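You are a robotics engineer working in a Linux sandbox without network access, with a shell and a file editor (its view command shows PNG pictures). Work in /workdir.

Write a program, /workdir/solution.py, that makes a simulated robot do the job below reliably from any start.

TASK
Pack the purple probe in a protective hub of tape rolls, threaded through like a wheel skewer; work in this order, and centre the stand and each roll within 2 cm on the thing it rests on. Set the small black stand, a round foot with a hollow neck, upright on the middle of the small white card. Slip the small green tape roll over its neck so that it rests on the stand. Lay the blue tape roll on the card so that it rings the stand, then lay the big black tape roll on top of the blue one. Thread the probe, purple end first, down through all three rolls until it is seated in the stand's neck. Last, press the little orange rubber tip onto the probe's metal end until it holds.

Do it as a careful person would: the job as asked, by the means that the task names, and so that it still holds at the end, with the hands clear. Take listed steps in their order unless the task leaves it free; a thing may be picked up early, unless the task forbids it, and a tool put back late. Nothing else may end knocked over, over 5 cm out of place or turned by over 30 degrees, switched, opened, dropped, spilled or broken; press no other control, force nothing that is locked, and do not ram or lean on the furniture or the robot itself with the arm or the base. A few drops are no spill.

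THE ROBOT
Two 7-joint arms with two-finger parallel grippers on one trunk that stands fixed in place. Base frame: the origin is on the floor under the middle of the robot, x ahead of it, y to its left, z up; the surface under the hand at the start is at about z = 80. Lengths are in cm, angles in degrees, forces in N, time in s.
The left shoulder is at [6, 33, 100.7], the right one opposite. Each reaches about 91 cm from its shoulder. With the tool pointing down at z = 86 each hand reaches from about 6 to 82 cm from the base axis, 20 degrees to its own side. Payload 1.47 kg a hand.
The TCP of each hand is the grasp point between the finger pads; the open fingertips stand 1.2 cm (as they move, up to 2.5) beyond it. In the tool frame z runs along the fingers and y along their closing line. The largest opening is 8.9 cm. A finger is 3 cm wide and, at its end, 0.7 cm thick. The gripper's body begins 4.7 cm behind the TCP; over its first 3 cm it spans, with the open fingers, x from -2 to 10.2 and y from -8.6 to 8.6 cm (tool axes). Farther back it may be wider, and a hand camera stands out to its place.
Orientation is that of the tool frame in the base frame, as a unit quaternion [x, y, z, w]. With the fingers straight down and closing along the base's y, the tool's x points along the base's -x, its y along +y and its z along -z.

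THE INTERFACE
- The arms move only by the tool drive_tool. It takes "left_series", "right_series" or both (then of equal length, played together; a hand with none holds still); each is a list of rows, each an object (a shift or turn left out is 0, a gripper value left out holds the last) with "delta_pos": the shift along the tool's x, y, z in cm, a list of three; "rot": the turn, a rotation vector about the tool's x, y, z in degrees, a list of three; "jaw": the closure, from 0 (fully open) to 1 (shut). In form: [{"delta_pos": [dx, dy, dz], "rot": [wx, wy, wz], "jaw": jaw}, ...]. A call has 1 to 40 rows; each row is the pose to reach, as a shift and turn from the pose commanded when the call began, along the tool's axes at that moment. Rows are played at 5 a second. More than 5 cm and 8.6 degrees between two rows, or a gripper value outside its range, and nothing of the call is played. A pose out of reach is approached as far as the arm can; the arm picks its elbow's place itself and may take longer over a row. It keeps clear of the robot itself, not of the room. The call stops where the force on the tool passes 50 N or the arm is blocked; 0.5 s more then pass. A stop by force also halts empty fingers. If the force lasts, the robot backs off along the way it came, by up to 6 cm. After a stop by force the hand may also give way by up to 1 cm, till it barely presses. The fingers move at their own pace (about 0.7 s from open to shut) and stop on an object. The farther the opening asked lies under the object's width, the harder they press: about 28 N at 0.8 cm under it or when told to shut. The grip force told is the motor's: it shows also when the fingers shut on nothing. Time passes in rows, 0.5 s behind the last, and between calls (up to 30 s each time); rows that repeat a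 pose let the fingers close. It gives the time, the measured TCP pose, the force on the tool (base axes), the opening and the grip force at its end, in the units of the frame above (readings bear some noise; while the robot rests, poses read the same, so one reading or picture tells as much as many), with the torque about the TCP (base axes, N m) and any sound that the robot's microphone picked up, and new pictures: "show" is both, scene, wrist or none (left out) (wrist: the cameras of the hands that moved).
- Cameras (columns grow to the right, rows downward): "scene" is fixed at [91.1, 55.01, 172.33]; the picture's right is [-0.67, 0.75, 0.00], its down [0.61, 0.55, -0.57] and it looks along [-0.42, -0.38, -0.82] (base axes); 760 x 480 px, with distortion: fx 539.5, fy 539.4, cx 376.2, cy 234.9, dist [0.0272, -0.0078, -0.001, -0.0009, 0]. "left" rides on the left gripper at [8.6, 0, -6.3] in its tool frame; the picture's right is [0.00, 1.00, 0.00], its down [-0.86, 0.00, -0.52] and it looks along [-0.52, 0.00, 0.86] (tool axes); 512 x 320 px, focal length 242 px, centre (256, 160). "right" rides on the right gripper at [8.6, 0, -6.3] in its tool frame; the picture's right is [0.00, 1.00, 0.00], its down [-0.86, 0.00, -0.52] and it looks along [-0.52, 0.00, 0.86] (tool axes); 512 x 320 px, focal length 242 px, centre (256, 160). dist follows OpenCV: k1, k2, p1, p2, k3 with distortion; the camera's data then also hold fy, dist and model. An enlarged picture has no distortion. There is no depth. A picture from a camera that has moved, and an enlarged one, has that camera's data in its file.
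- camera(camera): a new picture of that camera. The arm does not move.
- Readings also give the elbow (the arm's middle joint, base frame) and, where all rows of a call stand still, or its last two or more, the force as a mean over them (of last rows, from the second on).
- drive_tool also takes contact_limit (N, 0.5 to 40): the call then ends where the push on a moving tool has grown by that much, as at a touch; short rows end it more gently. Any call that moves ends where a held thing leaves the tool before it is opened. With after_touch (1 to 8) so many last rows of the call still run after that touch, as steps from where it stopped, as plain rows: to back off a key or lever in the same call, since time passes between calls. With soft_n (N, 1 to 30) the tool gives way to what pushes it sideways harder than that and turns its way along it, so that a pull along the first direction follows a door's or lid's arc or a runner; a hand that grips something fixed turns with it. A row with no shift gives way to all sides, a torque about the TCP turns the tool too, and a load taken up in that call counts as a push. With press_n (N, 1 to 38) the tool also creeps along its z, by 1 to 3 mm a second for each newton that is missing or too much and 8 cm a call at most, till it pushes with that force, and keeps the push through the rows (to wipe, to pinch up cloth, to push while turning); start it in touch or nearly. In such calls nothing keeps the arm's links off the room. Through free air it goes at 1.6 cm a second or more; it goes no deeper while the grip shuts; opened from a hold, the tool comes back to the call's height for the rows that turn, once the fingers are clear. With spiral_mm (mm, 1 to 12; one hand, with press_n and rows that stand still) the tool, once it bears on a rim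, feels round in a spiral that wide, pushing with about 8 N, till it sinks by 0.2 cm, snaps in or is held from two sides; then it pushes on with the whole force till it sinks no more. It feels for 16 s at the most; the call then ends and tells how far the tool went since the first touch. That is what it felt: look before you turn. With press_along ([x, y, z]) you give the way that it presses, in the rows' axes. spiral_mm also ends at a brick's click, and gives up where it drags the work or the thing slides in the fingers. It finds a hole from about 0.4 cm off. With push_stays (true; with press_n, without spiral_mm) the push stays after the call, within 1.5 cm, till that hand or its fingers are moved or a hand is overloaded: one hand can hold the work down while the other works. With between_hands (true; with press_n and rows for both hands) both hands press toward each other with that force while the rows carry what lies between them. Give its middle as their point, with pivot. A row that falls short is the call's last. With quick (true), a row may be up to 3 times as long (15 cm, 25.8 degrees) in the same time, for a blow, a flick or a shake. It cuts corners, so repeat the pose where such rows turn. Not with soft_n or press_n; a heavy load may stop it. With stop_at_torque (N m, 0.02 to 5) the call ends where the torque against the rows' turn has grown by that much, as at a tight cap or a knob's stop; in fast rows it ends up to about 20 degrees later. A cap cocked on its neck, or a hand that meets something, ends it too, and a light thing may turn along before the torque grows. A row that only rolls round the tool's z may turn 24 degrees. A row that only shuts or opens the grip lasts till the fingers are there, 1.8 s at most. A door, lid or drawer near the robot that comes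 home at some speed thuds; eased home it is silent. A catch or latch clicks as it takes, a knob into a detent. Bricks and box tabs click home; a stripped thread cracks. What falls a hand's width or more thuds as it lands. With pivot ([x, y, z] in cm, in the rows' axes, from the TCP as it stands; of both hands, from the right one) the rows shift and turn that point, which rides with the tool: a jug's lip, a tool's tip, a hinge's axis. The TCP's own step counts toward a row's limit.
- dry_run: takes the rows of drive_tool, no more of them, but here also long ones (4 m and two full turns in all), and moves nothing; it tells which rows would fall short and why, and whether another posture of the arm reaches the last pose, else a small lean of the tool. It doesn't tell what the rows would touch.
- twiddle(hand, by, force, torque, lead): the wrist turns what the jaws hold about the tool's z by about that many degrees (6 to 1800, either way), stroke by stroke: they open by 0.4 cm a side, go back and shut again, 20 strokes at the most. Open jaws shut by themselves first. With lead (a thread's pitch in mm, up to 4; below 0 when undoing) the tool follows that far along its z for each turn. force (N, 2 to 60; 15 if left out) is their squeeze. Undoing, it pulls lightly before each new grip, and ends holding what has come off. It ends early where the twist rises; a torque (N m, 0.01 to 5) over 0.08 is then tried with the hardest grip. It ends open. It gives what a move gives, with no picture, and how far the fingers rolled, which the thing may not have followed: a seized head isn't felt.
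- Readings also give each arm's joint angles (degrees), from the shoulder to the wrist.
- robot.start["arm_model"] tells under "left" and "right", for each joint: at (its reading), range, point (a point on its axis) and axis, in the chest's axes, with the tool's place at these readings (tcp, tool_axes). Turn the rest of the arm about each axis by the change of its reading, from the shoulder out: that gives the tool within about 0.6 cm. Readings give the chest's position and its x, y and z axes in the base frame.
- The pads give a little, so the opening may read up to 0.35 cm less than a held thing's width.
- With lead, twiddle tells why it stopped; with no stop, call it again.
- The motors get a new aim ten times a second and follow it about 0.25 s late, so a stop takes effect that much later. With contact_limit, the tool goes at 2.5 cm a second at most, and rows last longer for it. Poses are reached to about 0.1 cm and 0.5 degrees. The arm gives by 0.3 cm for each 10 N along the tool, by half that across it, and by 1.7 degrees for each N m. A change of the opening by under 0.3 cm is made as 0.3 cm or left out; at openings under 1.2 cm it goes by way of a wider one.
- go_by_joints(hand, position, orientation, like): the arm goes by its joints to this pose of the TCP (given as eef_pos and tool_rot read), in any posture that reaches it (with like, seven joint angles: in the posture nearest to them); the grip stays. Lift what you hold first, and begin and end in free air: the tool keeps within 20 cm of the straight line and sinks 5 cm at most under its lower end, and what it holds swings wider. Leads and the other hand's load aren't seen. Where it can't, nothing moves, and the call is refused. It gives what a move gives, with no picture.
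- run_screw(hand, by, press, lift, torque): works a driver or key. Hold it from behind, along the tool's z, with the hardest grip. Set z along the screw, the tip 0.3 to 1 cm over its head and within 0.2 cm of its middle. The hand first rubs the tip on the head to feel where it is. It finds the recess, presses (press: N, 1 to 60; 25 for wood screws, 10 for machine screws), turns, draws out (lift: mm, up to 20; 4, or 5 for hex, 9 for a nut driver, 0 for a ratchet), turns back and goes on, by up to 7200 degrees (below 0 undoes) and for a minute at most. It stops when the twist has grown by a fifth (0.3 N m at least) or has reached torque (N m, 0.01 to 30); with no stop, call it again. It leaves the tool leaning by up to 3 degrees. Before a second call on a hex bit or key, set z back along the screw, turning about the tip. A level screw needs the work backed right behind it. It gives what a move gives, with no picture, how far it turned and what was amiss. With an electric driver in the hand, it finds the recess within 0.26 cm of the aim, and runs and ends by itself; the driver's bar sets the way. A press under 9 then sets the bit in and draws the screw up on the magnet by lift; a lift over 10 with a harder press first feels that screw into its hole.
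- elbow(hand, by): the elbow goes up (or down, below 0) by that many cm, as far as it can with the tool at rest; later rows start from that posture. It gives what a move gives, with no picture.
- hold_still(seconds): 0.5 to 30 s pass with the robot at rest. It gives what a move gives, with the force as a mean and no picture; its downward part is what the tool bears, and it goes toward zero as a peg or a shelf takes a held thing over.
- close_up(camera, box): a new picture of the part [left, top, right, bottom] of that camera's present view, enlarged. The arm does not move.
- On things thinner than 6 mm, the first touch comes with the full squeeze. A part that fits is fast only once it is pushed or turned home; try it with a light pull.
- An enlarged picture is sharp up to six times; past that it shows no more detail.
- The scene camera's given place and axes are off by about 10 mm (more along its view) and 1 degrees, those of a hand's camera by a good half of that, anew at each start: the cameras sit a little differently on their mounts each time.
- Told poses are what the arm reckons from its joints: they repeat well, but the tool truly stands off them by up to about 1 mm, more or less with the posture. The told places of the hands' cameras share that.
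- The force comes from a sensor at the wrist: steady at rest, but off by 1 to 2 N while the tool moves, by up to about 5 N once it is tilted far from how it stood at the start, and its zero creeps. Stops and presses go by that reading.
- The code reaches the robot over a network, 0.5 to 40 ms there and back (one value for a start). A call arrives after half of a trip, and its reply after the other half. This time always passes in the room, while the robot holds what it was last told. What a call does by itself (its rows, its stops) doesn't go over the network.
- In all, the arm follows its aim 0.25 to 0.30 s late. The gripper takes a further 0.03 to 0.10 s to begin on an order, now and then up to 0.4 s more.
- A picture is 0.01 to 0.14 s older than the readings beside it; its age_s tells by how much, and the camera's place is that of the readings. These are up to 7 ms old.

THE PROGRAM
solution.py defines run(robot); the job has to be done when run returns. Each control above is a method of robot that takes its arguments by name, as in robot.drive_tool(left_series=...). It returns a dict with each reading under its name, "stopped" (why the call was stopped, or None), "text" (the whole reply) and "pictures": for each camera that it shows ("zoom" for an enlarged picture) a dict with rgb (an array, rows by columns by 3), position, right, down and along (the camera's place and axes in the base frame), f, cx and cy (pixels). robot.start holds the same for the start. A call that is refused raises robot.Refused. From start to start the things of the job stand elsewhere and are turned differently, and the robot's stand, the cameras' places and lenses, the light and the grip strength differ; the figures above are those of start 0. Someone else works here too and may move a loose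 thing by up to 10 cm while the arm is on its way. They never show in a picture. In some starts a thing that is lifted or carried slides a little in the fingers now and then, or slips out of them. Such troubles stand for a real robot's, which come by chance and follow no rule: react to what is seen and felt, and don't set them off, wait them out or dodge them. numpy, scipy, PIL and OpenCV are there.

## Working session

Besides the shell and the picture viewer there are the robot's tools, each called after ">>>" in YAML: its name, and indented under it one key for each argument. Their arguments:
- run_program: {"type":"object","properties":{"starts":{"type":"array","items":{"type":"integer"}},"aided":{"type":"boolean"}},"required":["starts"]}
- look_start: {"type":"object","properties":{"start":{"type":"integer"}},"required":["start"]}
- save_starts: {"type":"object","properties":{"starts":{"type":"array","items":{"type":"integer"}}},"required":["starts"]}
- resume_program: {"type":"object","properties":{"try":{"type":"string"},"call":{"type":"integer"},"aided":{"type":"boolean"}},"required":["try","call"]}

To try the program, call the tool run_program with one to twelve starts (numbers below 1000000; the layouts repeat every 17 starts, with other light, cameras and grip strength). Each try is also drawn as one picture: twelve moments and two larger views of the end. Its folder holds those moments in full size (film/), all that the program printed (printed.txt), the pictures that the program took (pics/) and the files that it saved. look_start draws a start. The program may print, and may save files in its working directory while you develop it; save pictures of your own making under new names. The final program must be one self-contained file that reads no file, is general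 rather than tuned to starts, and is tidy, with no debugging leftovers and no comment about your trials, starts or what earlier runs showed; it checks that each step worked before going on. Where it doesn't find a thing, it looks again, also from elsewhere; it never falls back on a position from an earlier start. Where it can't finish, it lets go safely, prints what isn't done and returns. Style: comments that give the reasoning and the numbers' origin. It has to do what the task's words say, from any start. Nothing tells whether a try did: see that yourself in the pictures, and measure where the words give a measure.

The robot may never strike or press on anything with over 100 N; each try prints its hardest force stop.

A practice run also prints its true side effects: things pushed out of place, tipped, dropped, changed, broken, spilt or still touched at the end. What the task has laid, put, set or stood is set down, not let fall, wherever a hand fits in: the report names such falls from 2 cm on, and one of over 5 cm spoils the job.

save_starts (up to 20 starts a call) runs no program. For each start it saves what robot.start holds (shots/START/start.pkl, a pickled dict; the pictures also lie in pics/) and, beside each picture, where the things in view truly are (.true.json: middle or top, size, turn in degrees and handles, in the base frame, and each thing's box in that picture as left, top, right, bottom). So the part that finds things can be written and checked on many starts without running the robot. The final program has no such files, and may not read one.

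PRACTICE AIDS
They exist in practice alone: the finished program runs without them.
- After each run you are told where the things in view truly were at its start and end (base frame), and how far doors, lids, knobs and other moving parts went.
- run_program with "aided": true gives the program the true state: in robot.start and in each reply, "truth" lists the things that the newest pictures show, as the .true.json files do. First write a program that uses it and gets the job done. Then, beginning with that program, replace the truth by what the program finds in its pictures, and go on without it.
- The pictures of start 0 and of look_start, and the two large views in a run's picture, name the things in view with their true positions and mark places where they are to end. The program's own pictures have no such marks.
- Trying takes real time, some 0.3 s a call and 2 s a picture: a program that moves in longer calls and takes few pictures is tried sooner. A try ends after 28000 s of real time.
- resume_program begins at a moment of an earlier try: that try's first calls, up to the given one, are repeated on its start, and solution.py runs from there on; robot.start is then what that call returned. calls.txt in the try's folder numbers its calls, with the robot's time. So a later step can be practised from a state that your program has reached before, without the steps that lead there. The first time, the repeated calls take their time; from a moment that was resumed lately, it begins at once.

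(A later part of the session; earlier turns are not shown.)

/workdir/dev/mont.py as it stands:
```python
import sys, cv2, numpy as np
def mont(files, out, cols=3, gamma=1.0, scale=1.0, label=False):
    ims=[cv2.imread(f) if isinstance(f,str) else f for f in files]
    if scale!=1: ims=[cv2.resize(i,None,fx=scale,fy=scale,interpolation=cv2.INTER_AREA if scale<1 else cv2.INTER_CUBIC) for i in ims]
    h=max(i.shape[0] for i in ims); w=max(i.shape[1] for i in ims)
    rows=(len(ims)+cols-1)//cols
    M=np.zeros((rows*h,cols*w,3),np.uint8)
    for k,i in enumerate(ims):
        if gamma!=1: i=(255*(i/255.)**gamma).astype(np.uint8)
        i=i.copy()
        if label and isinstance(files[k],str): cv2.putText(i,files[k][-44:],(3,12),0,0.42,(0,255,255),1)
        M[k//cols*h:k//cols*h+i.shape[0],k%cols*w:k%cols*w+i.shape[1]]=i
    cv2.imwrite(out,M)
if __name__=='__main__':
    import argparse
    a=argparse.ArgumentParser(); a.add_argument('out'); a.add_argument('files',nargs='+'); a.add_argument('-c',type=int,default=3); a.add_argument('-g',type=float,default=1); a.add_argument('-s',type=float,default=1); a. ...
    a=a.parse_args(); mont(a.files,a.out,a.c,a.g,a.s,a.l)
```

View /workdir/pics/a.png

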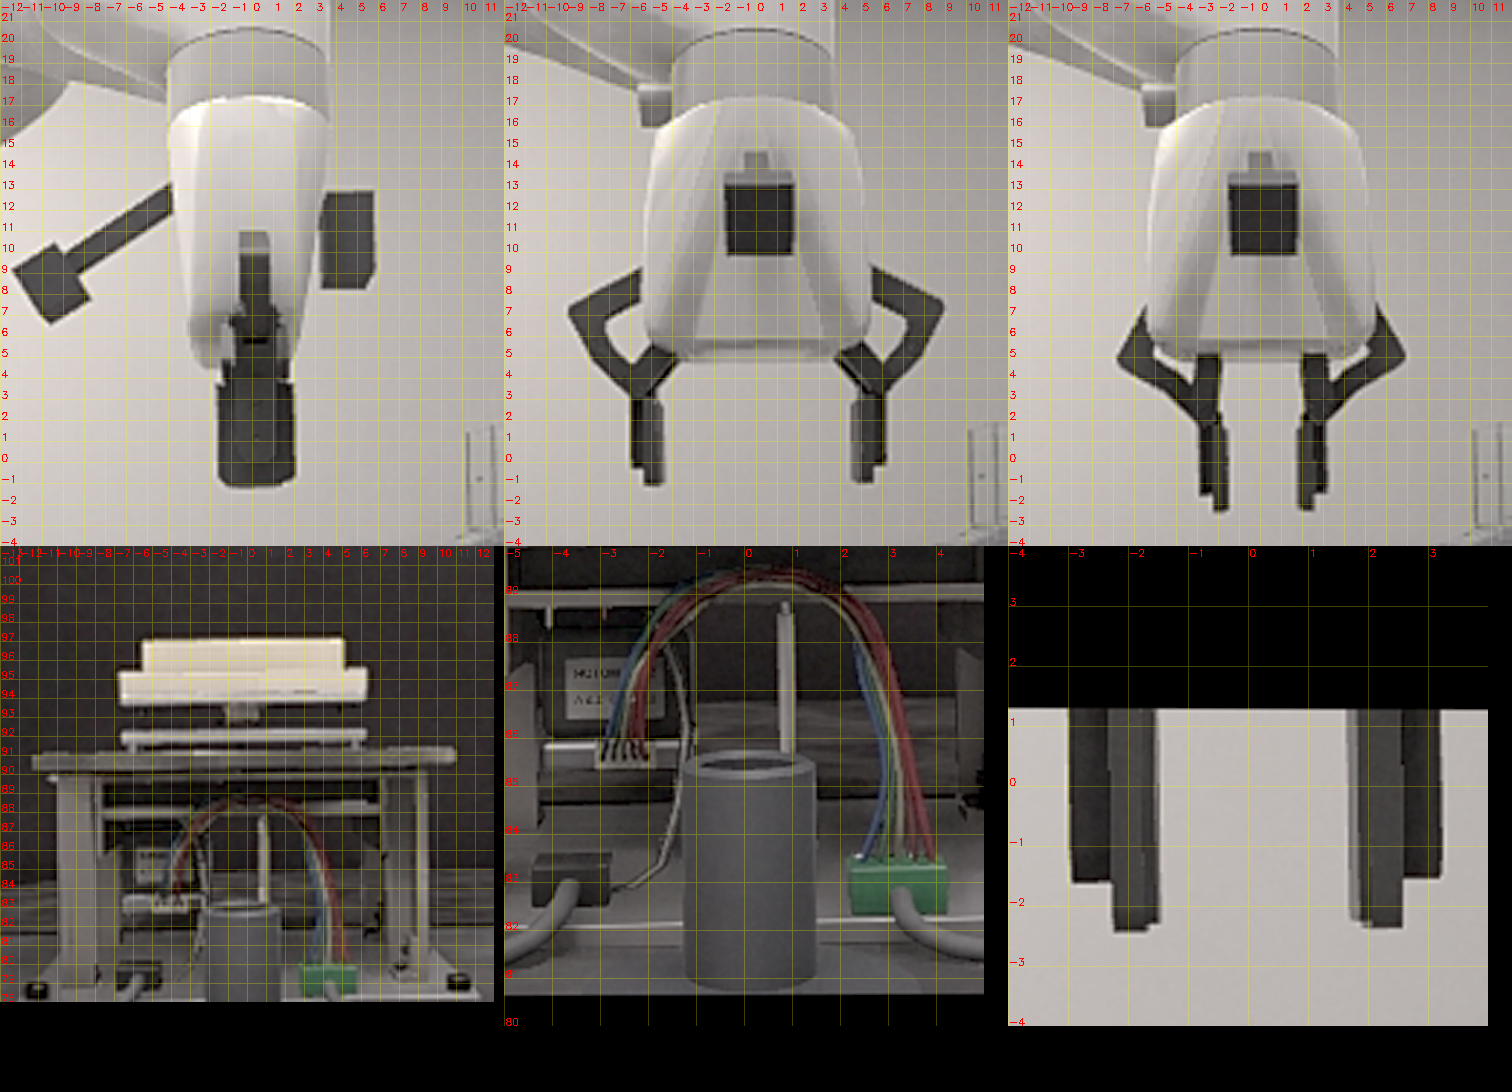

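View /workdir/pics/b.png

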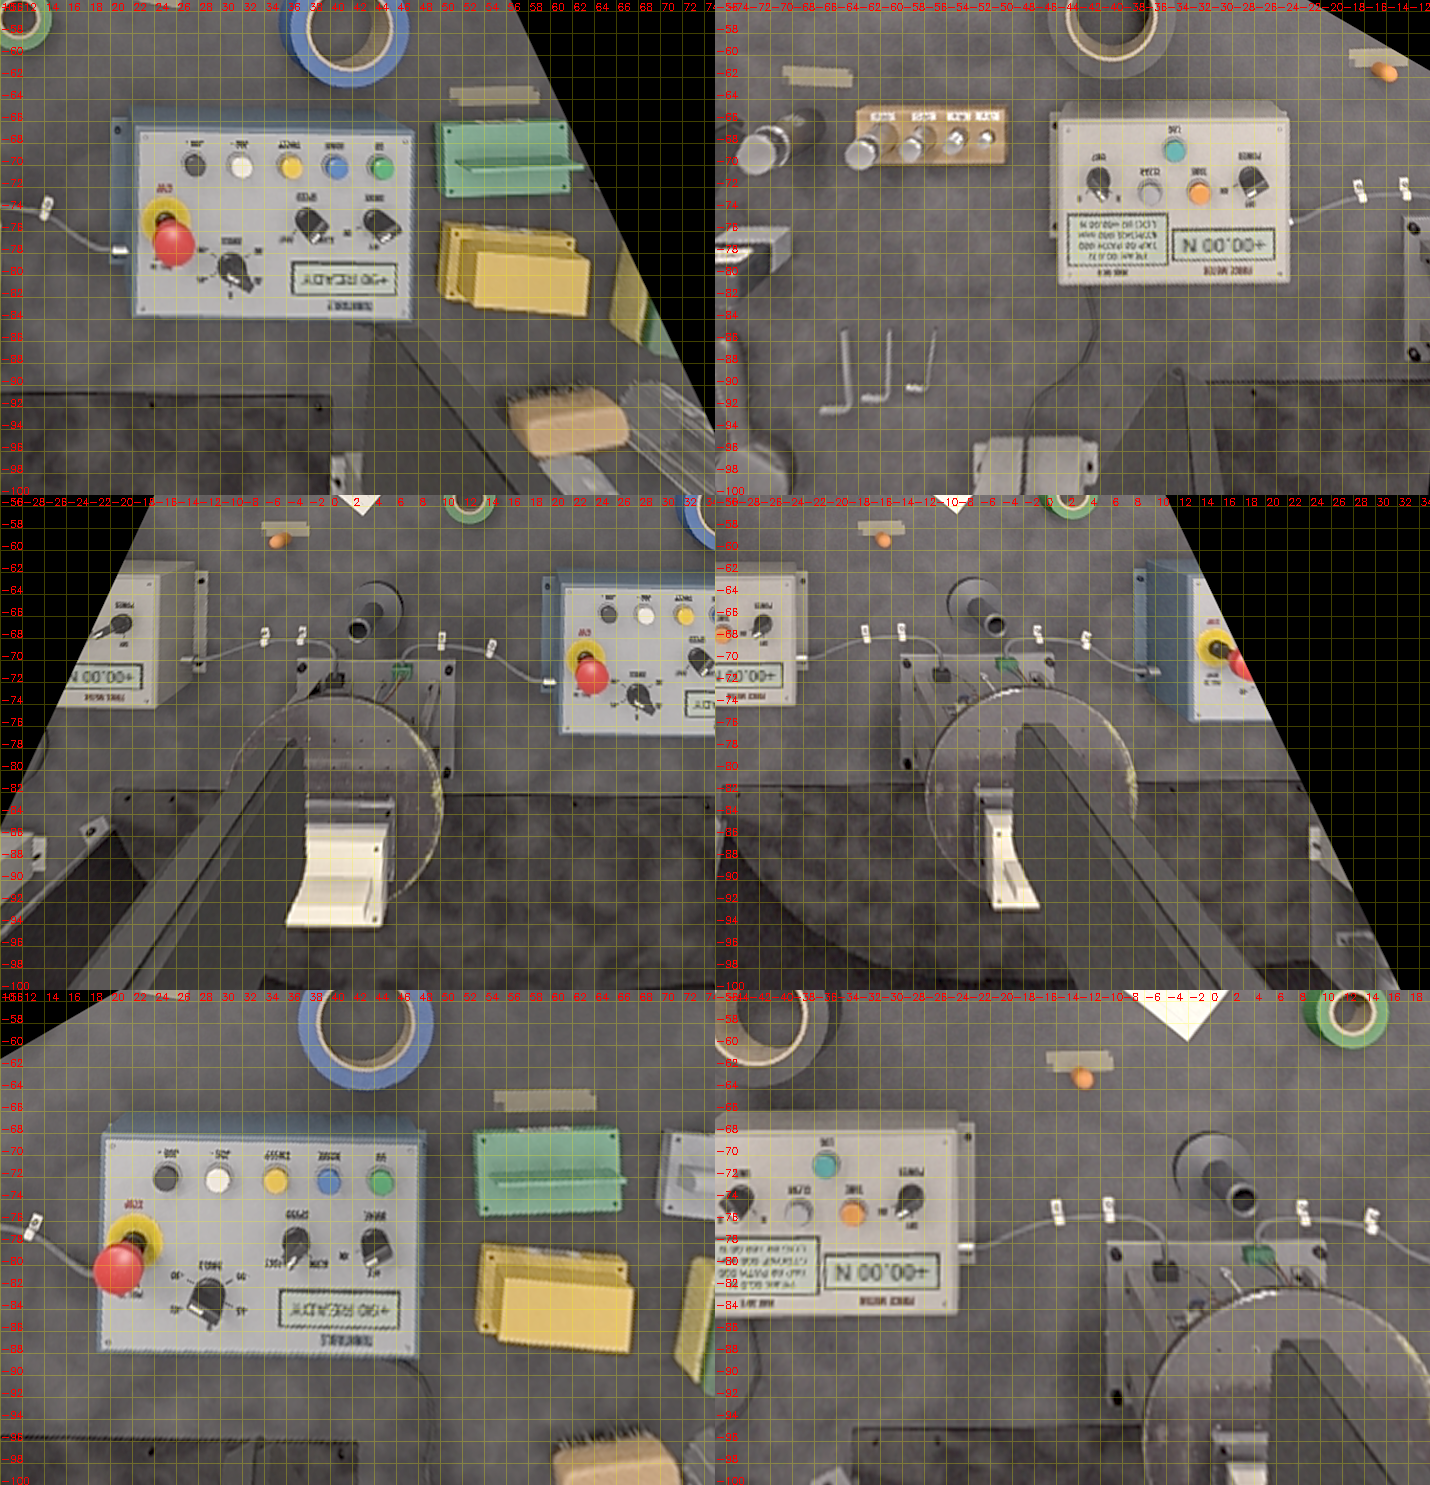

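```bash
cd /workdir; cat > dev/motion.py <<'EOF'
import numpy as np, cv2, pickle
from scipy.spatial.transform import Rotation
UP = np.array([0., 0, 1])
TOOL_DOWN = np.diag([-1., 1, -1])
def rot(v): return cv2.Rodrigues(np.radians(np.asarray(v, float)))[0]
def rotvec(R): return Rotation.from_matrix(R).as_rotvec(degrees=True)
def unit(v): return np.asarray(v, float)/np.linalg.norm(v)
def attitude(yaw, tilt=0.): return rot([0, 0, yaw]) @ TOOL_DOWN @ rot([0, tilt, 0])
def swing(a, b):
    n = np.cross(a, b); s = np.linalg.norm(n)
    return np.eye(3) if s < 1e-9 else rot(n/s*np.degrees(np.arctan2(s, a @ b)))
def split(R):
    level = swing(R[:, 2], -UP) @ R
    return np.degrees(np.arctan2(-level[0, 1], level[1, 1])), rotvec(level.T @ R)
def wrap(a): return (a + 180) % 360 - 180
def reach(w): return np.interp(w, [0, 1.8, 2.7, 4.4, 6.2, 7.6, 8.9], [2.47, 2.5, 2.47, 2.37, 2.05, 1.7, 1.22])
def between(a, b, step, turn=7.0, long_way=False):
    (p, P), (q, Q) = a, b
    (y0, s0), (y1, s1) = split(P), split(Q)
    dy = wrap(y1 - y0)
    if long_way: dy -= 360*np.sign(dy)
    n = int(max(1, np.ceil(np.linalg.norm(q - p)/step), np.ceil(np.hypot(dy, np.linalg.norm(s1 - s0))/turn)))
    return [(p + t*(q - p), attitude(y0 + t*dy) @ rot(s0 + t*(s1 - s0))) for t in np.arange(1, n + 1)/n]

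class Arm:
    def __init__(s, job, name):
        s.job, s.name = job, name
        m = job.robot.start['arm_model'][name]; chest = np.array(job.robot.start['chest position'])
        s.at = np.array(m['at']); s.lim = np.array(m['range'])
        s.pt = np.array(m['point']) + chest; s.ax = np.array([unit(a) for a in m['axis']])
        s.tcp = np.array(m['tcp']) + chest; s.R0 = Rotation.from_matrix(np.array(m['tool_axes']).T).as_matrix()
        s.side = 1 if name == 'left' else -1
    def read(s, k): return np.array(s.job.reply[f'{s.name}_{k}'], float)
    @property
    def pose(s): return s.read('eef_pos'), Rotation.from_quat(s.read('tool_rot')).as_matrix()
    def fk(s, q):
        R = np.eye(3); t = np.zeros(3); pts = []; axs = []
        for p, a, d in zip(s.pt, s.ax, q - s.at):
            pts.append(R @ p + t); axs.append(R @ a)
            Q = rot(a*d); t = t + R @ (p - Q @ p); R = R @ Q
        return R @ s.tcp + t, R @ s.R0, np.array(pts), np.array(axs)
    def ik(s, p, R, q=None):
        if q is None:
            w = p - 25*R[:, 2] - s.pt[0]; az = np.degrees(np.arctan2(w[1], w[0]))
            q = np.array([-s.side*az, 0, 0, 100, 0, 80, wrap(s.side*(split(R)[0] - az) - 180)])
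        q = q.copy(); free = [0, 1, 3, 4, 5, 6]
        for _ in range(40):
            P, Q, pts, axs = s.fk(q)
            e = np.r_[p - P, 20*cv2.Rodrigues(R @ Q.T)[0].ravel()]
            if np.linalg.norm(e) < 0.05: return q
            J = np.vstack([np.cross(axs, P - pts).T, 20*axs.T])[:, free]
            dq = np.degrees(np.linalg.solve(J.T @ J + np.eye(6), J.T @ e))
            q[free] += dq*min(1, 20/np.abs(dq).max())
        return None
    def drive(s, poses, **kw):
        for i in range(0, len(poses), 40):
            p0, R0 = s.pose
            rows = [dict(delta_pos=(R0.T @ (p - p0)).tolist(), rot=rotvec(R0.T @ R).tolist()) for p, R in poses[i:i + 40]]
            s.job.reply = s.job.robot.drive_tool(**{s.name + '_series': rows}, **kw)
            if s.job.reply['stopped']: break
        p, R = s.pose
        print(f"{s.job.reply['time_s']:.1f} {s.name} err", np.round(p - poses[-1][0], 2), np.round(rotvec(R @ poses[-1][1].T), 1), 'at', p, 'F', s.read('force'), 'w', s.read('width'), 'J', s.read('joint angles').round(), 'elb', s.read('elbow')[2], (s.job.reply['stopped'] or '')[:90])
        return s.job.reply['stopped']
    def line(s, p, R=None, step=3.0, long_way=False, **kw):
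        return s.drive(between(s.pose, (np.array(p, float), s.pose[1] if R is None else R), step, long_way=long_way), **kw)
    def jaw(s, w, n=2):
        s.job.reply = s.job.robot.drive_tool(**{s.name + '_series': [dict(jaw=float(np.clip(1 - w/8.9, 0, 1)))]*n})
        print('jaw', w, s.read('width'), s.read('grip_force'), s.read('force'))
    def joints(s, p, R):
        p = np.array(p, float); q = s.ik(p, R); q[6] = wrap(q[6])
        s.job.reply = s.job.robot.go_by_joints(hand=s.name, position=p.tolist(), orientation=Rotation.from_matrix(R).as_quat().tolist(), like=q.tolist())
        print(f"{s.job.reply['time_s']:.1f} gj", q.round(), s.read('joint angles').round())

def proj(p, X):
    d = np.asarray(X) - p['position']; z = d @ p['along']
    return np.stack([p['cx'] + p['f']*(d @ p['right'])/z, p['cy'] + p.get('fy', p['f'])*(d @ p['down'])/z], -1)

class Job:
    def __init__(s, robot):
        s.robot = robot; s.reply = robot.start; s.T = {}
        s.L, s.R = Arm(s, 'left'), Arm(s, 'right'); s.n = 0; s.note(robot.start)
    def note(s, r):
        for t in r.get('truth') or []: s.T[t['name']] = t
    def c(s, n): return np.array(s.T[n].get('centre', s.T[n].get('top')), float)
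    def pic(s, cam, name, at=None, half=None):
        if at is None:
            r = s.robot.camera(camera=cam); p = r['pictures'][cam]
        else:
            if cam == 'scene': v = s.robot.start['pictures']['scene']
            else:
                P, R = (s.L if cam == 'left' else s.R).pose
                v = dict(position=P + R @ [8.6, 0, -6.3], right=R[:, 1], down=R @ [-.855, 0, -.518], along=R @ [-.518, 0, .855], f=242., cx=256, cy=160)
            u = proj(v, at); k = half*v['f']/((at - v['position']) @ v['along'])
            W, H = (760, 480) if cam == 'scene' else (512, 320)
            box = [max(0, u[0] - k*1.6), max(0, u[1] - k), min(W, u[0] + k*1.6), min(H, u[1] + k)]
            r = s.robot.close_up(camera=cam, box=[int(b) for b in box]); p = r['pictures']['zoom']
        s.note(r); s.n += 1; name = f'p{s.n:02d}_{name}'
        cv2.imwrite(name + '.png', p['rgb'][:, :, ::-1])
        pickle.dump(dict(p=p, cam=cam, last={k: v for k, v in s.reply.items() if k != 'pictures'}, truth=r.get('truth')), open(name + '.pkl', 'wb'))
    def show(s, *names):
        for n in names: print('   TRUE', n, s.c(n), 'tilt', s.T[n].get('tilt'), s.T[n].get('foot_top_z'))
EOF
cat > solution.py <<'EOF'
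import sys; sys.path.insert(0, '/workdir/dev')
from motion import *
def run(robot):
    j = Job(robot); L, R = j.L, j.R
    ST, CA, GR, BL, BK, PR, TP = 'probe stand', 'test log card', 'insulating tape', 'masking tape', 'duct tape', 'touch probe', 'rubber tip'
    xy = lambda n, z: np.r_[j.c(n)[:2], z]
    R.joints([32, -45, 110], attitude(-90))
    # stand
    A = attitude(0, -25); g = xy(ST, 84.0); hold = np.array([0, 0, 1.3]); L.jaw(5.5)
    L.line(g - A @ hold - 9*A[:, 2], A); j.pic('left', 'stand', g - 1.5*UP, 5)
    g = xy(ST, 84.0)
    L.line(g - A @ hold, A, contact_limit=6); L.jaw(0)
    L.line(g - A @ hold + 3*UP); j.pic('left', 'stand_held'); print(j.robot.hold_still(seconds=0.5)['left_force'])
    L.line(xy(CA, 87) - A @ hold); j.pic('left', 'stand_over')
    L.line(xy(CA, 83.5) - A @ hold, step=0.2, contact_limit=3); L.jaw(5.5)
    L.line(L.pose[0] - 9*A[:, 2]); j.pic('left', 'stand_set', xy(CA, 82), 6); j.show(ST, CA)
    # green
    A = attitude(30); L.jaw(8.9); L.line(xy(GR, 91.5), A); j.pic('left', 'green', xy(GR, 81), 4.5)
    L.line(xy(GR, 82.55), contact_limit=6); L.jaw(0); L.line(xy(GR, 89.3)); print(j.robot.hold_still(seconds=0.5)['left_force'])
    L.line(xy(ST, 89.3)); j.pic('left', 'green_held', xy(ST, 87), 5); j.show(GR, ST)
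    L.line(xy(ST, 83), step=0.2, contact_limit=3); L.jaw(8.0); L.line(xy(ST, 93)); j.pic('left', 'green_set', xy(ST, 83), 5); j.show(GR, ST)
    # blue
    A = attitude(30); off = 4.55*A[:, 1]; L.jaw(4.0); L.line(xy(BL, 93) - off, A); j.pic('left', 'blue', xy(BL, 82), 7)
    L.line(xy(BL, 84.1) - off, contact_limit=6); L.jaw(0); L.line(xy(BL, 90.7) - off); print(j.robot.hold_still(seconds=0.5)['left_force'])
    L.line(xy(ST, 90.7) - off); j.pic('left', 'blue_held'); j.show(BL, ST)
    L.line(xy(ST, 83.8) - off, step=0.2, contact_limit=3); j.pic('left', 'blue_down'); j.show(BL, GR, ST)
    L.jaw(float(L.read('width')) + 0.9); print(j.reply['text'][-200:]); L.line(xy(ST, 94) - off); j.pic('left', 'blue_set', xy(ST, 83), 7); j.show(BL, GR, ST)
    L.line([35, 40, 105], attitude(60))
    # black
    A = attitude(-90); off = 4.6*A[:, 1]; R.jaw(4.0); R.line(xy(BK, 95) - off, A); j.pic('right', 'black', xy(BK, 84), 7)
    R.line(xy(BK, 84.8) - off, contact_limit=6); R.jaw(0); R.line(xy(BK, 91.5) - off); print(j.robot.hold_still(seconds=0.5)['right_force'])
    R.line(xy(ST, 91.5) - off); j.pic('right', 'black_held'); j.show(BK, ST)
    R.line(xy(ST, 87) - off, step=0.2, contact_limit=5); j.pic('right', 'black_down'); j.show(BK)
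    R.jaw(float(R.read('width')) + 0.9); R.line(xy(ST, 98) - off); j.pic('right', 'black_set', xy(ST, 86), 7); j.show(BK, BL, GR, ST)
    # probe
    A = attitude(0, -25); hold = np.array([0, 0, 2.5 - (0.65 - 1.5*np.sin(np.radians(25)))/np.cos(np.radians(25))]); R.jaw(4.0)
    hold = np.array([1.5 - 0.85*np.cos(np.radians(25)), 0, 0]); hold = np.array([0.6, 0, 2.2])
    g = j.c(PR) + [-1.7, 0, 0]
    R.line([g[0] - 6, g[1], 98], attitude(-40)); R.line(g - A @ hold - 9*A[:, 2], A); j.pic('right', 'probe', j.c(PR), 6)
    g = j.c(PR) + [-1.7, 0, 0]
    R.line(g - A @ hold + 0.8*UP); R.line(g - A @ hold, step=0.2, contact_limit=4); R.jaw(0)
    p0, A0 = R.pose; end = A0.T @ (j.c(PR) + [6.4, 0, 0] - p0)
    R.line(p0 + 17*UP); j.pic('right', 'probe_lifted'); print(j.robot.hold_still(seconds=0.5)['right_force'])
    B = attitude(-120, 65); R.line(p0 + 17*UP, B)
    R.line(xy(ST, 88.5) - B @ end); j.pic('right', 'probe_held'); j.pic('right', 'probe_held', xy(ST, 88.5), 4);  j.show(PR, ST)
    R.line(xy(ST, 80.3) - B @ end, step=0.2, contact_limit=4); j.pic('right', 'probe_down'); j.show(PR, ST)
    R.jaw(3.5); R.line(R.pose[0] - 6*B[:, 2] + 2*UP); j.pic('right', 'probe_set'); j.show(PR, ST)
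    R.line(R.pose[0] + 10*UP)
    A = attitude(-60); R.line(xy(ST, 103), A); j.pic('right', 'probe_top', xy(ST, 91), 4); j.show(PR, ST)
    # tip
    R.line(xy(TP, 103), A); R.jaw(3.5); R.line(xy(TP, 91), A); j.pic('right', 'tip', xy(TP, 81), 2.5)
    R.line(xy(TP, 82.9), contact_limit=5); R.jaw(0.8); R.line(xy(TP, 98.5)); j.pic('right', 'tip_held', R.pose[0] - 2*UP, 2); j.show(TP)
    j.pic('scene', 'scene', xy(ST, 88), 12); j.show(PR, TP, ST)
EOF
```

```text
(no output)
```

>>> run_program:
  starts: [7]
  aided: true

```text
start 7: the program ran to its end; ended at 143 s after 89 calls; force stops 0; side effects: probe/cap is still touched; picture: runs/005_start7/film.png
truly, at the start (base frame, cm): probe stand middle [62.0, 6.7, 82.7], turned 70.0 degrees; test log card middle [41.4, -2.7, 80.0], turned -73.0 degrees; insulating tape middle [46.2, 16.0, 80.9], turned -137.0 degrees; masking tape middle [44.0, 35.7, 81.2], turned 147.0 degrees; duct tape middle [50.1, -46.1, 82.4], turned -144.0 degrees; touch probe middle [40.6, -20.0, 80.8], turned -90.0 degrees; probe stand well top [62.0, 6.7, 80.8], turned 70.0 degrees; plus jog button middle [64.2, 27.3, 85.6], slid to -0.0 (shut 0.0, open 0.4); minus jog button middle [64.2, 31.3, 85.6], slid to -0.0 (shut 0.0, open 0.4); sweep button middle [64.2, 35.7, 85.6], slid to -0.0 (shut 0.0, open 0.4); stop knob middle [69.3, 24.9, 87.9], slid to 0.0 (shut 0.0, open 0.8); rubber tip middle [58.0, -12.0, 81.1], turned -90.0 degrees; speed dial middle [68.9, 37.3, 86.1], turned to 40.0 degrees (shut -40.0, open 40.0); angle dial middle [73.1, 30.7, 86.1], turned to 120.0 degrees (shut -120.0, open 120.0); meter switch middle [66.3, -26.7, 85.7], turned to 60.0 degrees (shut 0.0, open 60.0); log button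 middle [63.7, -33.5, 85.2], slid to -0.0 (shut 0.0, open 0.4)
truly, at the end (base frame, cm): probe stand middle [41.4, -2.8, 82.8], turned 71.0 degrees; test log card middle [41.4, -2.7, 80.0], turned -73.0 degrees; insulating tape middle [51.7, 16.1, 80.9], turned -137.0 degrees; masking tape middle [41.3, -2.9, 81.3], turned 148.0 degrees; duct tape middle [41.4, -2.9, 85.0], turned -146.0 degrees; touch probe middle [41.5, -2.7, 87.3], turned 151.0 degrees; probe stand well top [41.4, -2.8, 80.9], turned 71.0 degrees; rubber tip middle [57.9, -12.1, 96.8], turned -90.0 degrees; meter switch middle [66.3, -26.7, 85.7], turned to 60.0 degrees (shut 0.0, open 60.0); tare button middle [67.5, -31.3, 85.2], slid to -0.0 (shut 0.0, open 0.4); log button middle [63.7, -33.5, 85.2], slid to -0.0 (shut 0.0, open 0.4); turntable middle [80.4, 0.0, 90.9], turned to 90.0 degrees (shut 0.0, open 90.0); white bar middle [82.2, 0.0, 95.0], turned -90.0 degrees; force plate middle [82.2, 0.0, 93.7], slid to -0.0 (shut 0.0, open 0.0); clear button middle [67.5, -35.7, 85.2], slid to -0.0 (shut 0.0, open 0.4); unit dial middle [66.3, -40.3, 85.7], turned to -40.0 degrees (shut -40.0, open 40.0)
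truly, parts that move: plus jog button slides from 0 (shut) to 4 (open) mm: -0 at the start, -0 to -0 on the way, -0 at the end; minus jog button slides from 0 (shut) to 4 (open) mm: -0 at the start, -0 to -0 on the way, -0 at the end; sweep button slides from 0 (shut) to 4 (open) mm: -0 at the start, -0 to -0 on the way, -0 at the end; stop knob slides from 0 (shut) to 8 (open) mm: 0 at the start, 0 to 0 on the way, 0 at the end; speed dial turns from -40 (shut) to 40 (open) degrees: 40 at the start, 40 to 40 on the way, 40 at the end; angle dial turns from -120 (shut) to 120 (open) degrees: 120 at the start, 120 to 120 on the way, 120 at the end; meter switch turns from 0 (shut) to 60 (open) degrees: 60 at the start, 60 to 60 on the way, 60 at the end; log button slides from 0 (shut) to 4 (open) mm: -0 at the start, -0 to -0 on the way, -0 at the end
.  156.   -6.   45. -152.] elb 125.52 
[0.6, 0.2, -0.6]
111.5 right err [ 0.07 -0.05  0.05] [ 0.2  0.  -0.1] at [ 38.57 -20.08 100.09] F [-0.2  0.1 -1.1] w 1.6 J [   1.  -45.   -6.  168.   76.   53. -113.] elb 124.99 
114.0 right err [-0.02 -0.05  0.02] [-0.1  0.1  0.1] at [40.25 -4.8  97.02] F [-0.2  0.7 -1.2] w 1.6 J [  14.  -25.   19.  157.  120.   34. -130.] elb 129.41 
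   TRUE touch probe [41.4 -2.9 94.9] tilt 0 [88.5, 101.3]
   TRUE probe stand [41.4 -2.8 82.8] tilt 0 [80.1, 85.6]
123.7 right err [ 0.02 -0.04  0.53] [ 0.3 -0.3  0.1] at [40.29 -4.79 89.33] F [0.4 0.  1. ] w 1.6 J [  10.  -11.   21.  158.  134.   42. -152.] elb 130.39 stopped in row 2 (right hand): the force on the tool changed by as much as was asked; the 
   TRUE touch probe [41.4 -2.8 87.3] tilt 1 [80.9, 93.7]
   TRUE probe stand [41.4 -2.8 82.8] tilt 0 [80.1, 85.6]
jaw 3.5 3.52 0.1 [ 0.1  0.6 -0.6]
126.8 right err [-0.05 -0.09 -0.1 ] [-0.1  0.  -0.2] at [37.45 -9.49 93.8 ] F [ 0.1  1.  -0.5] w 3.52 J [  12.  -32.   15.  167.  118.   40. -133.] elb 128.3 
   TRUE touch probe [41.5 -2.7 87.3] tilt 0 [80.9, 93.7]
   TRUE probe stand [41.4 -2.8 82.8] tilt 0 [80.1, 85.6]
128.2 right err [0.   0.07 0.05] [-0.1  0.1  0.1] at [ 37.45  -9.42 103.85] F [-0.2  0.6 -0.4] w 3.52 J [  15.  -47.   12.  164.   93.   37. -102.] elb 124.39 
131.3 right err [ 0.11 -0.03  0.06] [ 0.3 -0.3  0.1] at [ 41.51  -2.83 103.06] F [ 0.5 -0.3 -0.2] w 3.52 J [ 12.  -3.  28. 110.   2.  73. -81.] elb 130.21 
   TRUE touch probe [41.5 -2.7 87.3] tilt 0 [80.9, 93.7]
   TRUE probe stand [41.4 -2.8 82.8] tilt 0 [80.1, 85.6]
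133.3 right err [-0.03  0.03  0.01] [0.  0.  0.1] at [ 57.97 -11.97 103.01] F [ 0.5 -0.3  0.4] w 3.52 J [  5.  17.  20.  86.  -6.  78. -94.] elb 127.21 
jaw 3.5 3.52 0.0 [ 0.  -0.4  0.1]
135.6 right err [-0.05  0.01  0.03] [-0.1  0.2  0.1] at [ 57.95 -11.99  91.03] F [0.1 0.1 0.3] w 3.52 J [  5.  21.  20. 100.  -8.  60. -93.] elb 126.2 
139.5 right err [-0.01  0.   -0.01] [-0.  0.  0.] at [ 57.99 -12.    82.89] F [-0.4 -0.2  0. ] w 3.52 J [  6.  28.  18. 105. -11.  49. -91.] elb 124.3 
jaw 0.8 1.56 14.2 [-0.3 -0.2  0. ]
142.6 right err [-0.02 -0.03 -0.01] [-0.  0.  0.] at [ 57.98 -12.03  98.49] F [ 0.2  0.  -0.4] w 1.56 J [  4.  18.  21.  92.  -7.  72. -94.] elb 126.99 
   TRUE rubber tip [ 57.9 -12.1  96.7] tilt 0 [95.7, 97.8]
   TRUE touch probe [41.5 -2.7 87.3] tilt 0 [80.9, 93.7]
   TRUE rubber tip [ 57.9 -12.1  96.8] tilt 0 [95.7, 97.9]
   TRUE probe stand [41.4 -2.8 82.8] tilt 0 [80.1, 85.6]
```

```bash
cd /workdir; cut -c1-200 runs/005_start7/printed.txt | head -75; python3 dev/mont.py pics/a.png runs/005_start7/p0*.png runs/005_start7/p1[0-2]*.png -l;  python3 dev/mont.py pics/b.png runs/005_start7/p1[3-9]*.png runs/005_start7/p2*.png -l
```

```text
2.3 gj [ -25.  -37.    0.  127.   -0.   89. -115.] [ -24.  -37.   -1.  127.   -0.   89. -114.]
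jaw 5.5 5.48 0.0 [ 0.2 -0.1 -0.2]
6.4 left err [-0.03 -0.03 -0.08] [0.1 0.3 0.2] at [57.62  6.67 93.25] F [ 0.2 -0.6 -0.1] w 5.48 J [  34.   10.   -5.  118.  -22.   32. -134.] elb 128.6 
10.6 left err [0.13 0.02 0.13] [-0.3 -0.1 -0.2] at [61.58  6.72 85.31] F [ 0.2 -0.1 -0.2] w 5.48 J [  32.   24.   -6.  114.  -24.   22. -132.] elb 125.4 
jaw 0 2.68 21.7 [ 1.  -0.9 -0.1]
12.8 left err [-0.03  0.05 -0.06] [ 0.   0.1 -0. ] at [61.42  6.75 88.12] F [ 0.4 -0.1 -3.4] w 2.68 J [  32.   20.   -5.  114.  -23.   25. -134.] elb 126.3 
[0.3, 0.2, -3.7]
16.0 left err [-0.06  0.01 -0.02] [0. 0. 0.] at [40.79 -2.69 88.16] F [ 0.3  0.1 -3.7] w 2.68 J [ 49.   4.   1. 132. -38.  33. -99.] elb 129.5 
20.0 left err [ 0.14 -0.08  0.69] [-0.  -0.1 -0. ] at [40.99 -2.78 85.37] F [ 0.  -0.3 -2.6] w 2.68 J [ 49.   8.   1. 133. -43.  29. -95.] elb 129.0 stopped in row 17 (left hand): the force on the too
jaw 5.5 5.44 0.1 [ 0.  -0.2 -0.1]
22.3 left err [-0.1   0.1  -0.06] [-0.1  0.  -0.1] at [37.08 -2.68 93.47] F [ 0.2  0.1 -0.2] w 5.44 J [  51.   -6.    5.  134.  -32.   41. -102.] elb 130.4 
   TRUE probe stand [41.4 -2.8 82.8] tilt 0 [80.1, 85.6]
   TRUE test log card [41.4 -2.7 80. ] tilt 0 [80.0, 80.1]
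jaw 8.9 8.84 0.1 [ 0.2 -0.1  0.1]
25.7 left err [ 0.02 -0.04 -0.02] [-0.   0.1  0. ] at [46.22 15.96 91.48] F [ 0.1 -0.2  0. ] w 8.84 J [  37.   -3.  -14.  129.   -1.   54. -127.] elb 130.21 
29.8 left err [-0.02  0.01 -0.04] [ 0.1  0.  -0. ] at [46.18 16.01 82.51] F [ 0.   0.  -0.2] w 8.84 J [  36.    7.  -13.  135.    2.   39. -129.] elb 129.19 
jaw 0 0.0 17.5 [ 0.  -0.1 -0.1]
32.5 left err [-0.01  0.06  0.03] [-0.1 -0.   0. ] at [46.19 16.06 89.33] F [ 0.1  0.  -0.4] w 0.0 J [  36.   -1.  -13.  131.   -0.   50. -127.] elb 130.11 
[0.0, 0.1, -0.1]
36.3 left err [0.07 0.02 0.02] [ 0.1  0.  -0. ] at [41.47 -2.78 89.32] F [ 0.1  0.2 -0.3] w 0.0 J [  50.   11.   -5.  116.    1.   53. -106.] elb 128.41 
   TRUE insulating tape [51.7 16.1 80.9] tilt 0 [80.0, 81.9]
   TRUE probe stand [41.4 -2.8 82.8] tilt 0 [80.1, 85.6]
38.6 left err [0.09 0.04 5.02] [ 0.  0. -0.] at [41.49 -2.76 88.02] F [-0.2  0.3  0.6] w 0.0 J [  50.   12.   -5.  117.    1.   51. -106.] elb 128.21 stopped in row 9 (left hand): the force on the too
jaw 8.0 8.0 0.0 [ 0.   0.2 -0.2]
41.9 left err [-0.01  0.05 -0.06] [-0.  0. -0.] at [41.39 -2.75 92.94] F [ 0.1  0.2 -0.5] w 8.0 J [  50.    8.   -4.  113.    1.   59. -105.] elb 128.91 
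   TRUE insulating tape [51.7 16.1 80.9] tilt 0 [80.0, 81.9]
   TRUE probe stand [41.4 -2.8 82.8] tilt 0 [80.1, 85.6]
jaw 4.0 4.0 0.2 [ 0.   0.2 -0.1]
46.4 left err [ 0.09  0.04 -0.17] [-0.1 -0.  -0.1] at [46.36 31.8  92.83] F [ 0.1  0.5 -0.3] w 4.0 J [  28.  -11.  -25.  134.   -5.   56. -144.] elb 130.39 
50.5 left err [-0.05 -0.03 -0.04] [-0.1 -0.  -0. ] at [46.22 31.73 84.06] F [ 0.1  0.1 -0.1] w 4.0 J [  28.   -1.  -26.  141.   -0.   40. -148.] elb 130.09 
jaw 0 2.04 21.8 [ 0.3 -0.3 -0.5]
53.0 left err [-0.    0.01  0.03] [ 0. -0. -0.] at [46.27 31.77 90.73] F [ 0.1  0.  -1.1] w 2.04 J [  27.   -9.  -25.  136.   -4.   52. -145.] elb 130.4 
[0.1, 0.0, -1.0]
57.1 left err [ 0.04  0.01 -0.01] [ 0.  -0.1  0. ] at [43.71 -6.73 90.69] F [ 0.6  0.1 -1.3] w 2.04 J [  51.   18.   -5.  104.    2.   58. -105.] elb 127.01 
   TRUE masking tape [41.4 -2.9 87.8] tilt 0 [86.6, 89.1]
   TRUE probe stand [41.4 -2.8 82.8] tilt 0 [80.1, 85.6]
64.8 left err [-0.   -0.03  0.32] [-0.   0.1 -0. ] at [43.67 -6.77 84.12] F [-0.4  0.5 -0.1] w 2.04 J [  50.   23.   -4.  108.    2.   48. -105.] elb 125.59 stopped in row 35 (left hand): the force on
   TRUE masking tape [41.3 -2.9 81.3] tilt 0 [80.1, 82.6]
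   TRUE insulating tape [51.7 16.1 80.9] tilt 0 [80.0, 81.9]
   TRUE probe stand [41.4 -2.8 82.8] tilt 0 [80.1, 85.6]
jaw 2.94 3.0 0.1 [ 0.1  0.3 -0.2]
]
right_elbow: [-6.21, -27.78, 127.27]
left joints allow a turn about the tool's z of: [80.0, -310.0]
chest position: [0.0, 0.01, 100.7]
chest axes: [[1.0, 0.0, 0.0], [0.0, 1.0, 0.0], [0.0, 0.0, 1.0]]
67.3 left err [-0.04 -0.02 -0.02] [-0.   0.1 -0. ] at [43.63 -6.76 93.98] F [ 0.3  0.4 -0.3] w 3.0 J [  49.   16.   -3.  102.    1.   62. -104.] elb 127.5 
   TRUE masking tape [41.3 -2.9 81.3] tilt 0 [80.1, 82.6]
   TRUE insulating tape [51.7 16.1 80.9] tilt 0 [80.0, 81.9]
   TRUE probe stand [41.4 -2.8 82.8] tilt 0 [80.1, 85.6]
71.5 left err [0.03 0.05 0.08] [-0.3 -0.  -0.3] at [ 35.03  40.05 105.08] F [0.3 0.3 0. ] w 3.0 J [  24.  -41.  -27.  134.  -17.   84. -115.] elb 125.91 
jaw 4.0 4.04 0.0 [ 0.  -0.1 -0.1]
74.8 right err [0.04 0.08 0.08] [ 0.2  0.1 -0.2] at [ 45.54 -46.02  95.08] F [ 0.3 -0.5  0.5] w 4.04 J [ -20.   -9.    2.  129.    0.   60. -109.] elb 130.49 
79.5 right err [-0.07 -0.03 -0.06] [-0. -0.  0.] at [ 45.43 -46.13  84.74] F [0.1 0.1 0.5] w 4.04 J [ -20.    0.    1.  138.    0.   42. -109.] elb 129.9 
jaw 0 2.2 22.1 [ 1.3 -0.6  0.3]
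82.0 right err [-0.05 -0.04 -0.06] [ 0.2  0.3 -0.1] at [ 45.45 -46.14  91.44] F [ 0.1 -0.1 -2.9] w 2.2 J [ -19.   -6.    1.  133.    0.   54. -109.] elb 130.4 
[0.0, 0.1, -2.3]
86.6 right err [ 0.   -0.   -0.23] [-0.2 -0.3  0.4] at [36.8  -2.8  91.27] F [ 0.  -0.5 -2. ] w 2.2 J [  4.  -5.  40. 130.   4.  53. -49.] elb 130.21 
   TRUE duct tape [41.4 -2.9 88.9] tilt 0 [86.5, 91.3]
   TRUE probe stand [41.4 -2.8 82.8] tilt 0 [80.1, 85.6]
91.8 right err [-0.02 -0.01  0.31] [ 0. -0.  0.] at [36.78 -2.81 87.31] F [ 0.1  0.  -2. ] w 2.2 J [  4.   0.  40. 134.   0.  46. -46.] elb 129.99 stopped in row 22 (right hand): the force on the tool
   TRUE duct tape [41.4 -2.9 85. ] tilt 0 [82.6, 87.4]
jaw 3.1 3.16 0.1 [ 0.1 -0.7  0.1]
94.4 right err [-0.04 -0.07 -0.03] [ 0.1 -0.1 -0. ] at [36.76 -2.87 97.97] F [-0.3  0.1 -0.1] w 3.16 J [  5. -10.  38. 124.   7.  65. -52.] elb 130.29 
   TRUE duct tape [41.4 -2.9 85. ] tilt 0 [82.6, 87.4]
   TRUE masking tape [41.3 -2.9 81.3] tilt 0 [80.1, 82.6]
   TRUE insulating tape [51.7 16.1 80.9] tilt 0 [80.0, 81.9]
   TRUE probe stand [41.4 -2.8 82.8] tilt 0 [80.1, 85.6]
jaw 4.0 3.96 0.1 [-0.3 -0.3  0.3]
97.8 right err [-0.08  0.07 -0.01] [-0.2  0.2 -0.5] at [ 32.82 -19.93  97.99] F [ 0.1 -0.5  0.3] w 3.96 J [  11.  -36.   13.  146.    8.   70. -121.] elb 127.49 
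99.8 right err [-0.01  0.07  0.13] [-0.3 -0.2  0.4] at [ 34.7  -19.93  91.33] F [ 0.  -0.4  0. ] w 3.96 J [  20.  -46.   12.  171.   -7.   32. -145.] elb 124.79 
101.0 right err [-0.   -0.02 -0.11] [ 0.2  0.2 -0.2] at [ 38.51 -20.02  83.74] F [0.4 0.3 0.5] w 3.96 J [   0.  -20.   24.  170.  -20.    6. -137.] elb 129.81 
102.3 right err [-0.   -0.02  0.01] [-0.  -0.1  0.1] at [ 38.51 -20.02  83.06] F [0.1 0.2 0.5] w 3.96 J [  -3.  -19.   27.  170.  -22.    4. -135.] elb 129.91 
jaw 0 1.6 22.1 [0.2 0.2 0.4]
105.4 right err [-0.02  0.    0.  ] [-0.1  0.1  0.1] at [ 38.48 -20.03 100.04] F [ 0.6  0.5 -0.9] w 1.6 J [  17.  -43.    9.  156.   -6.   45. -152.] elb 125.52 
```

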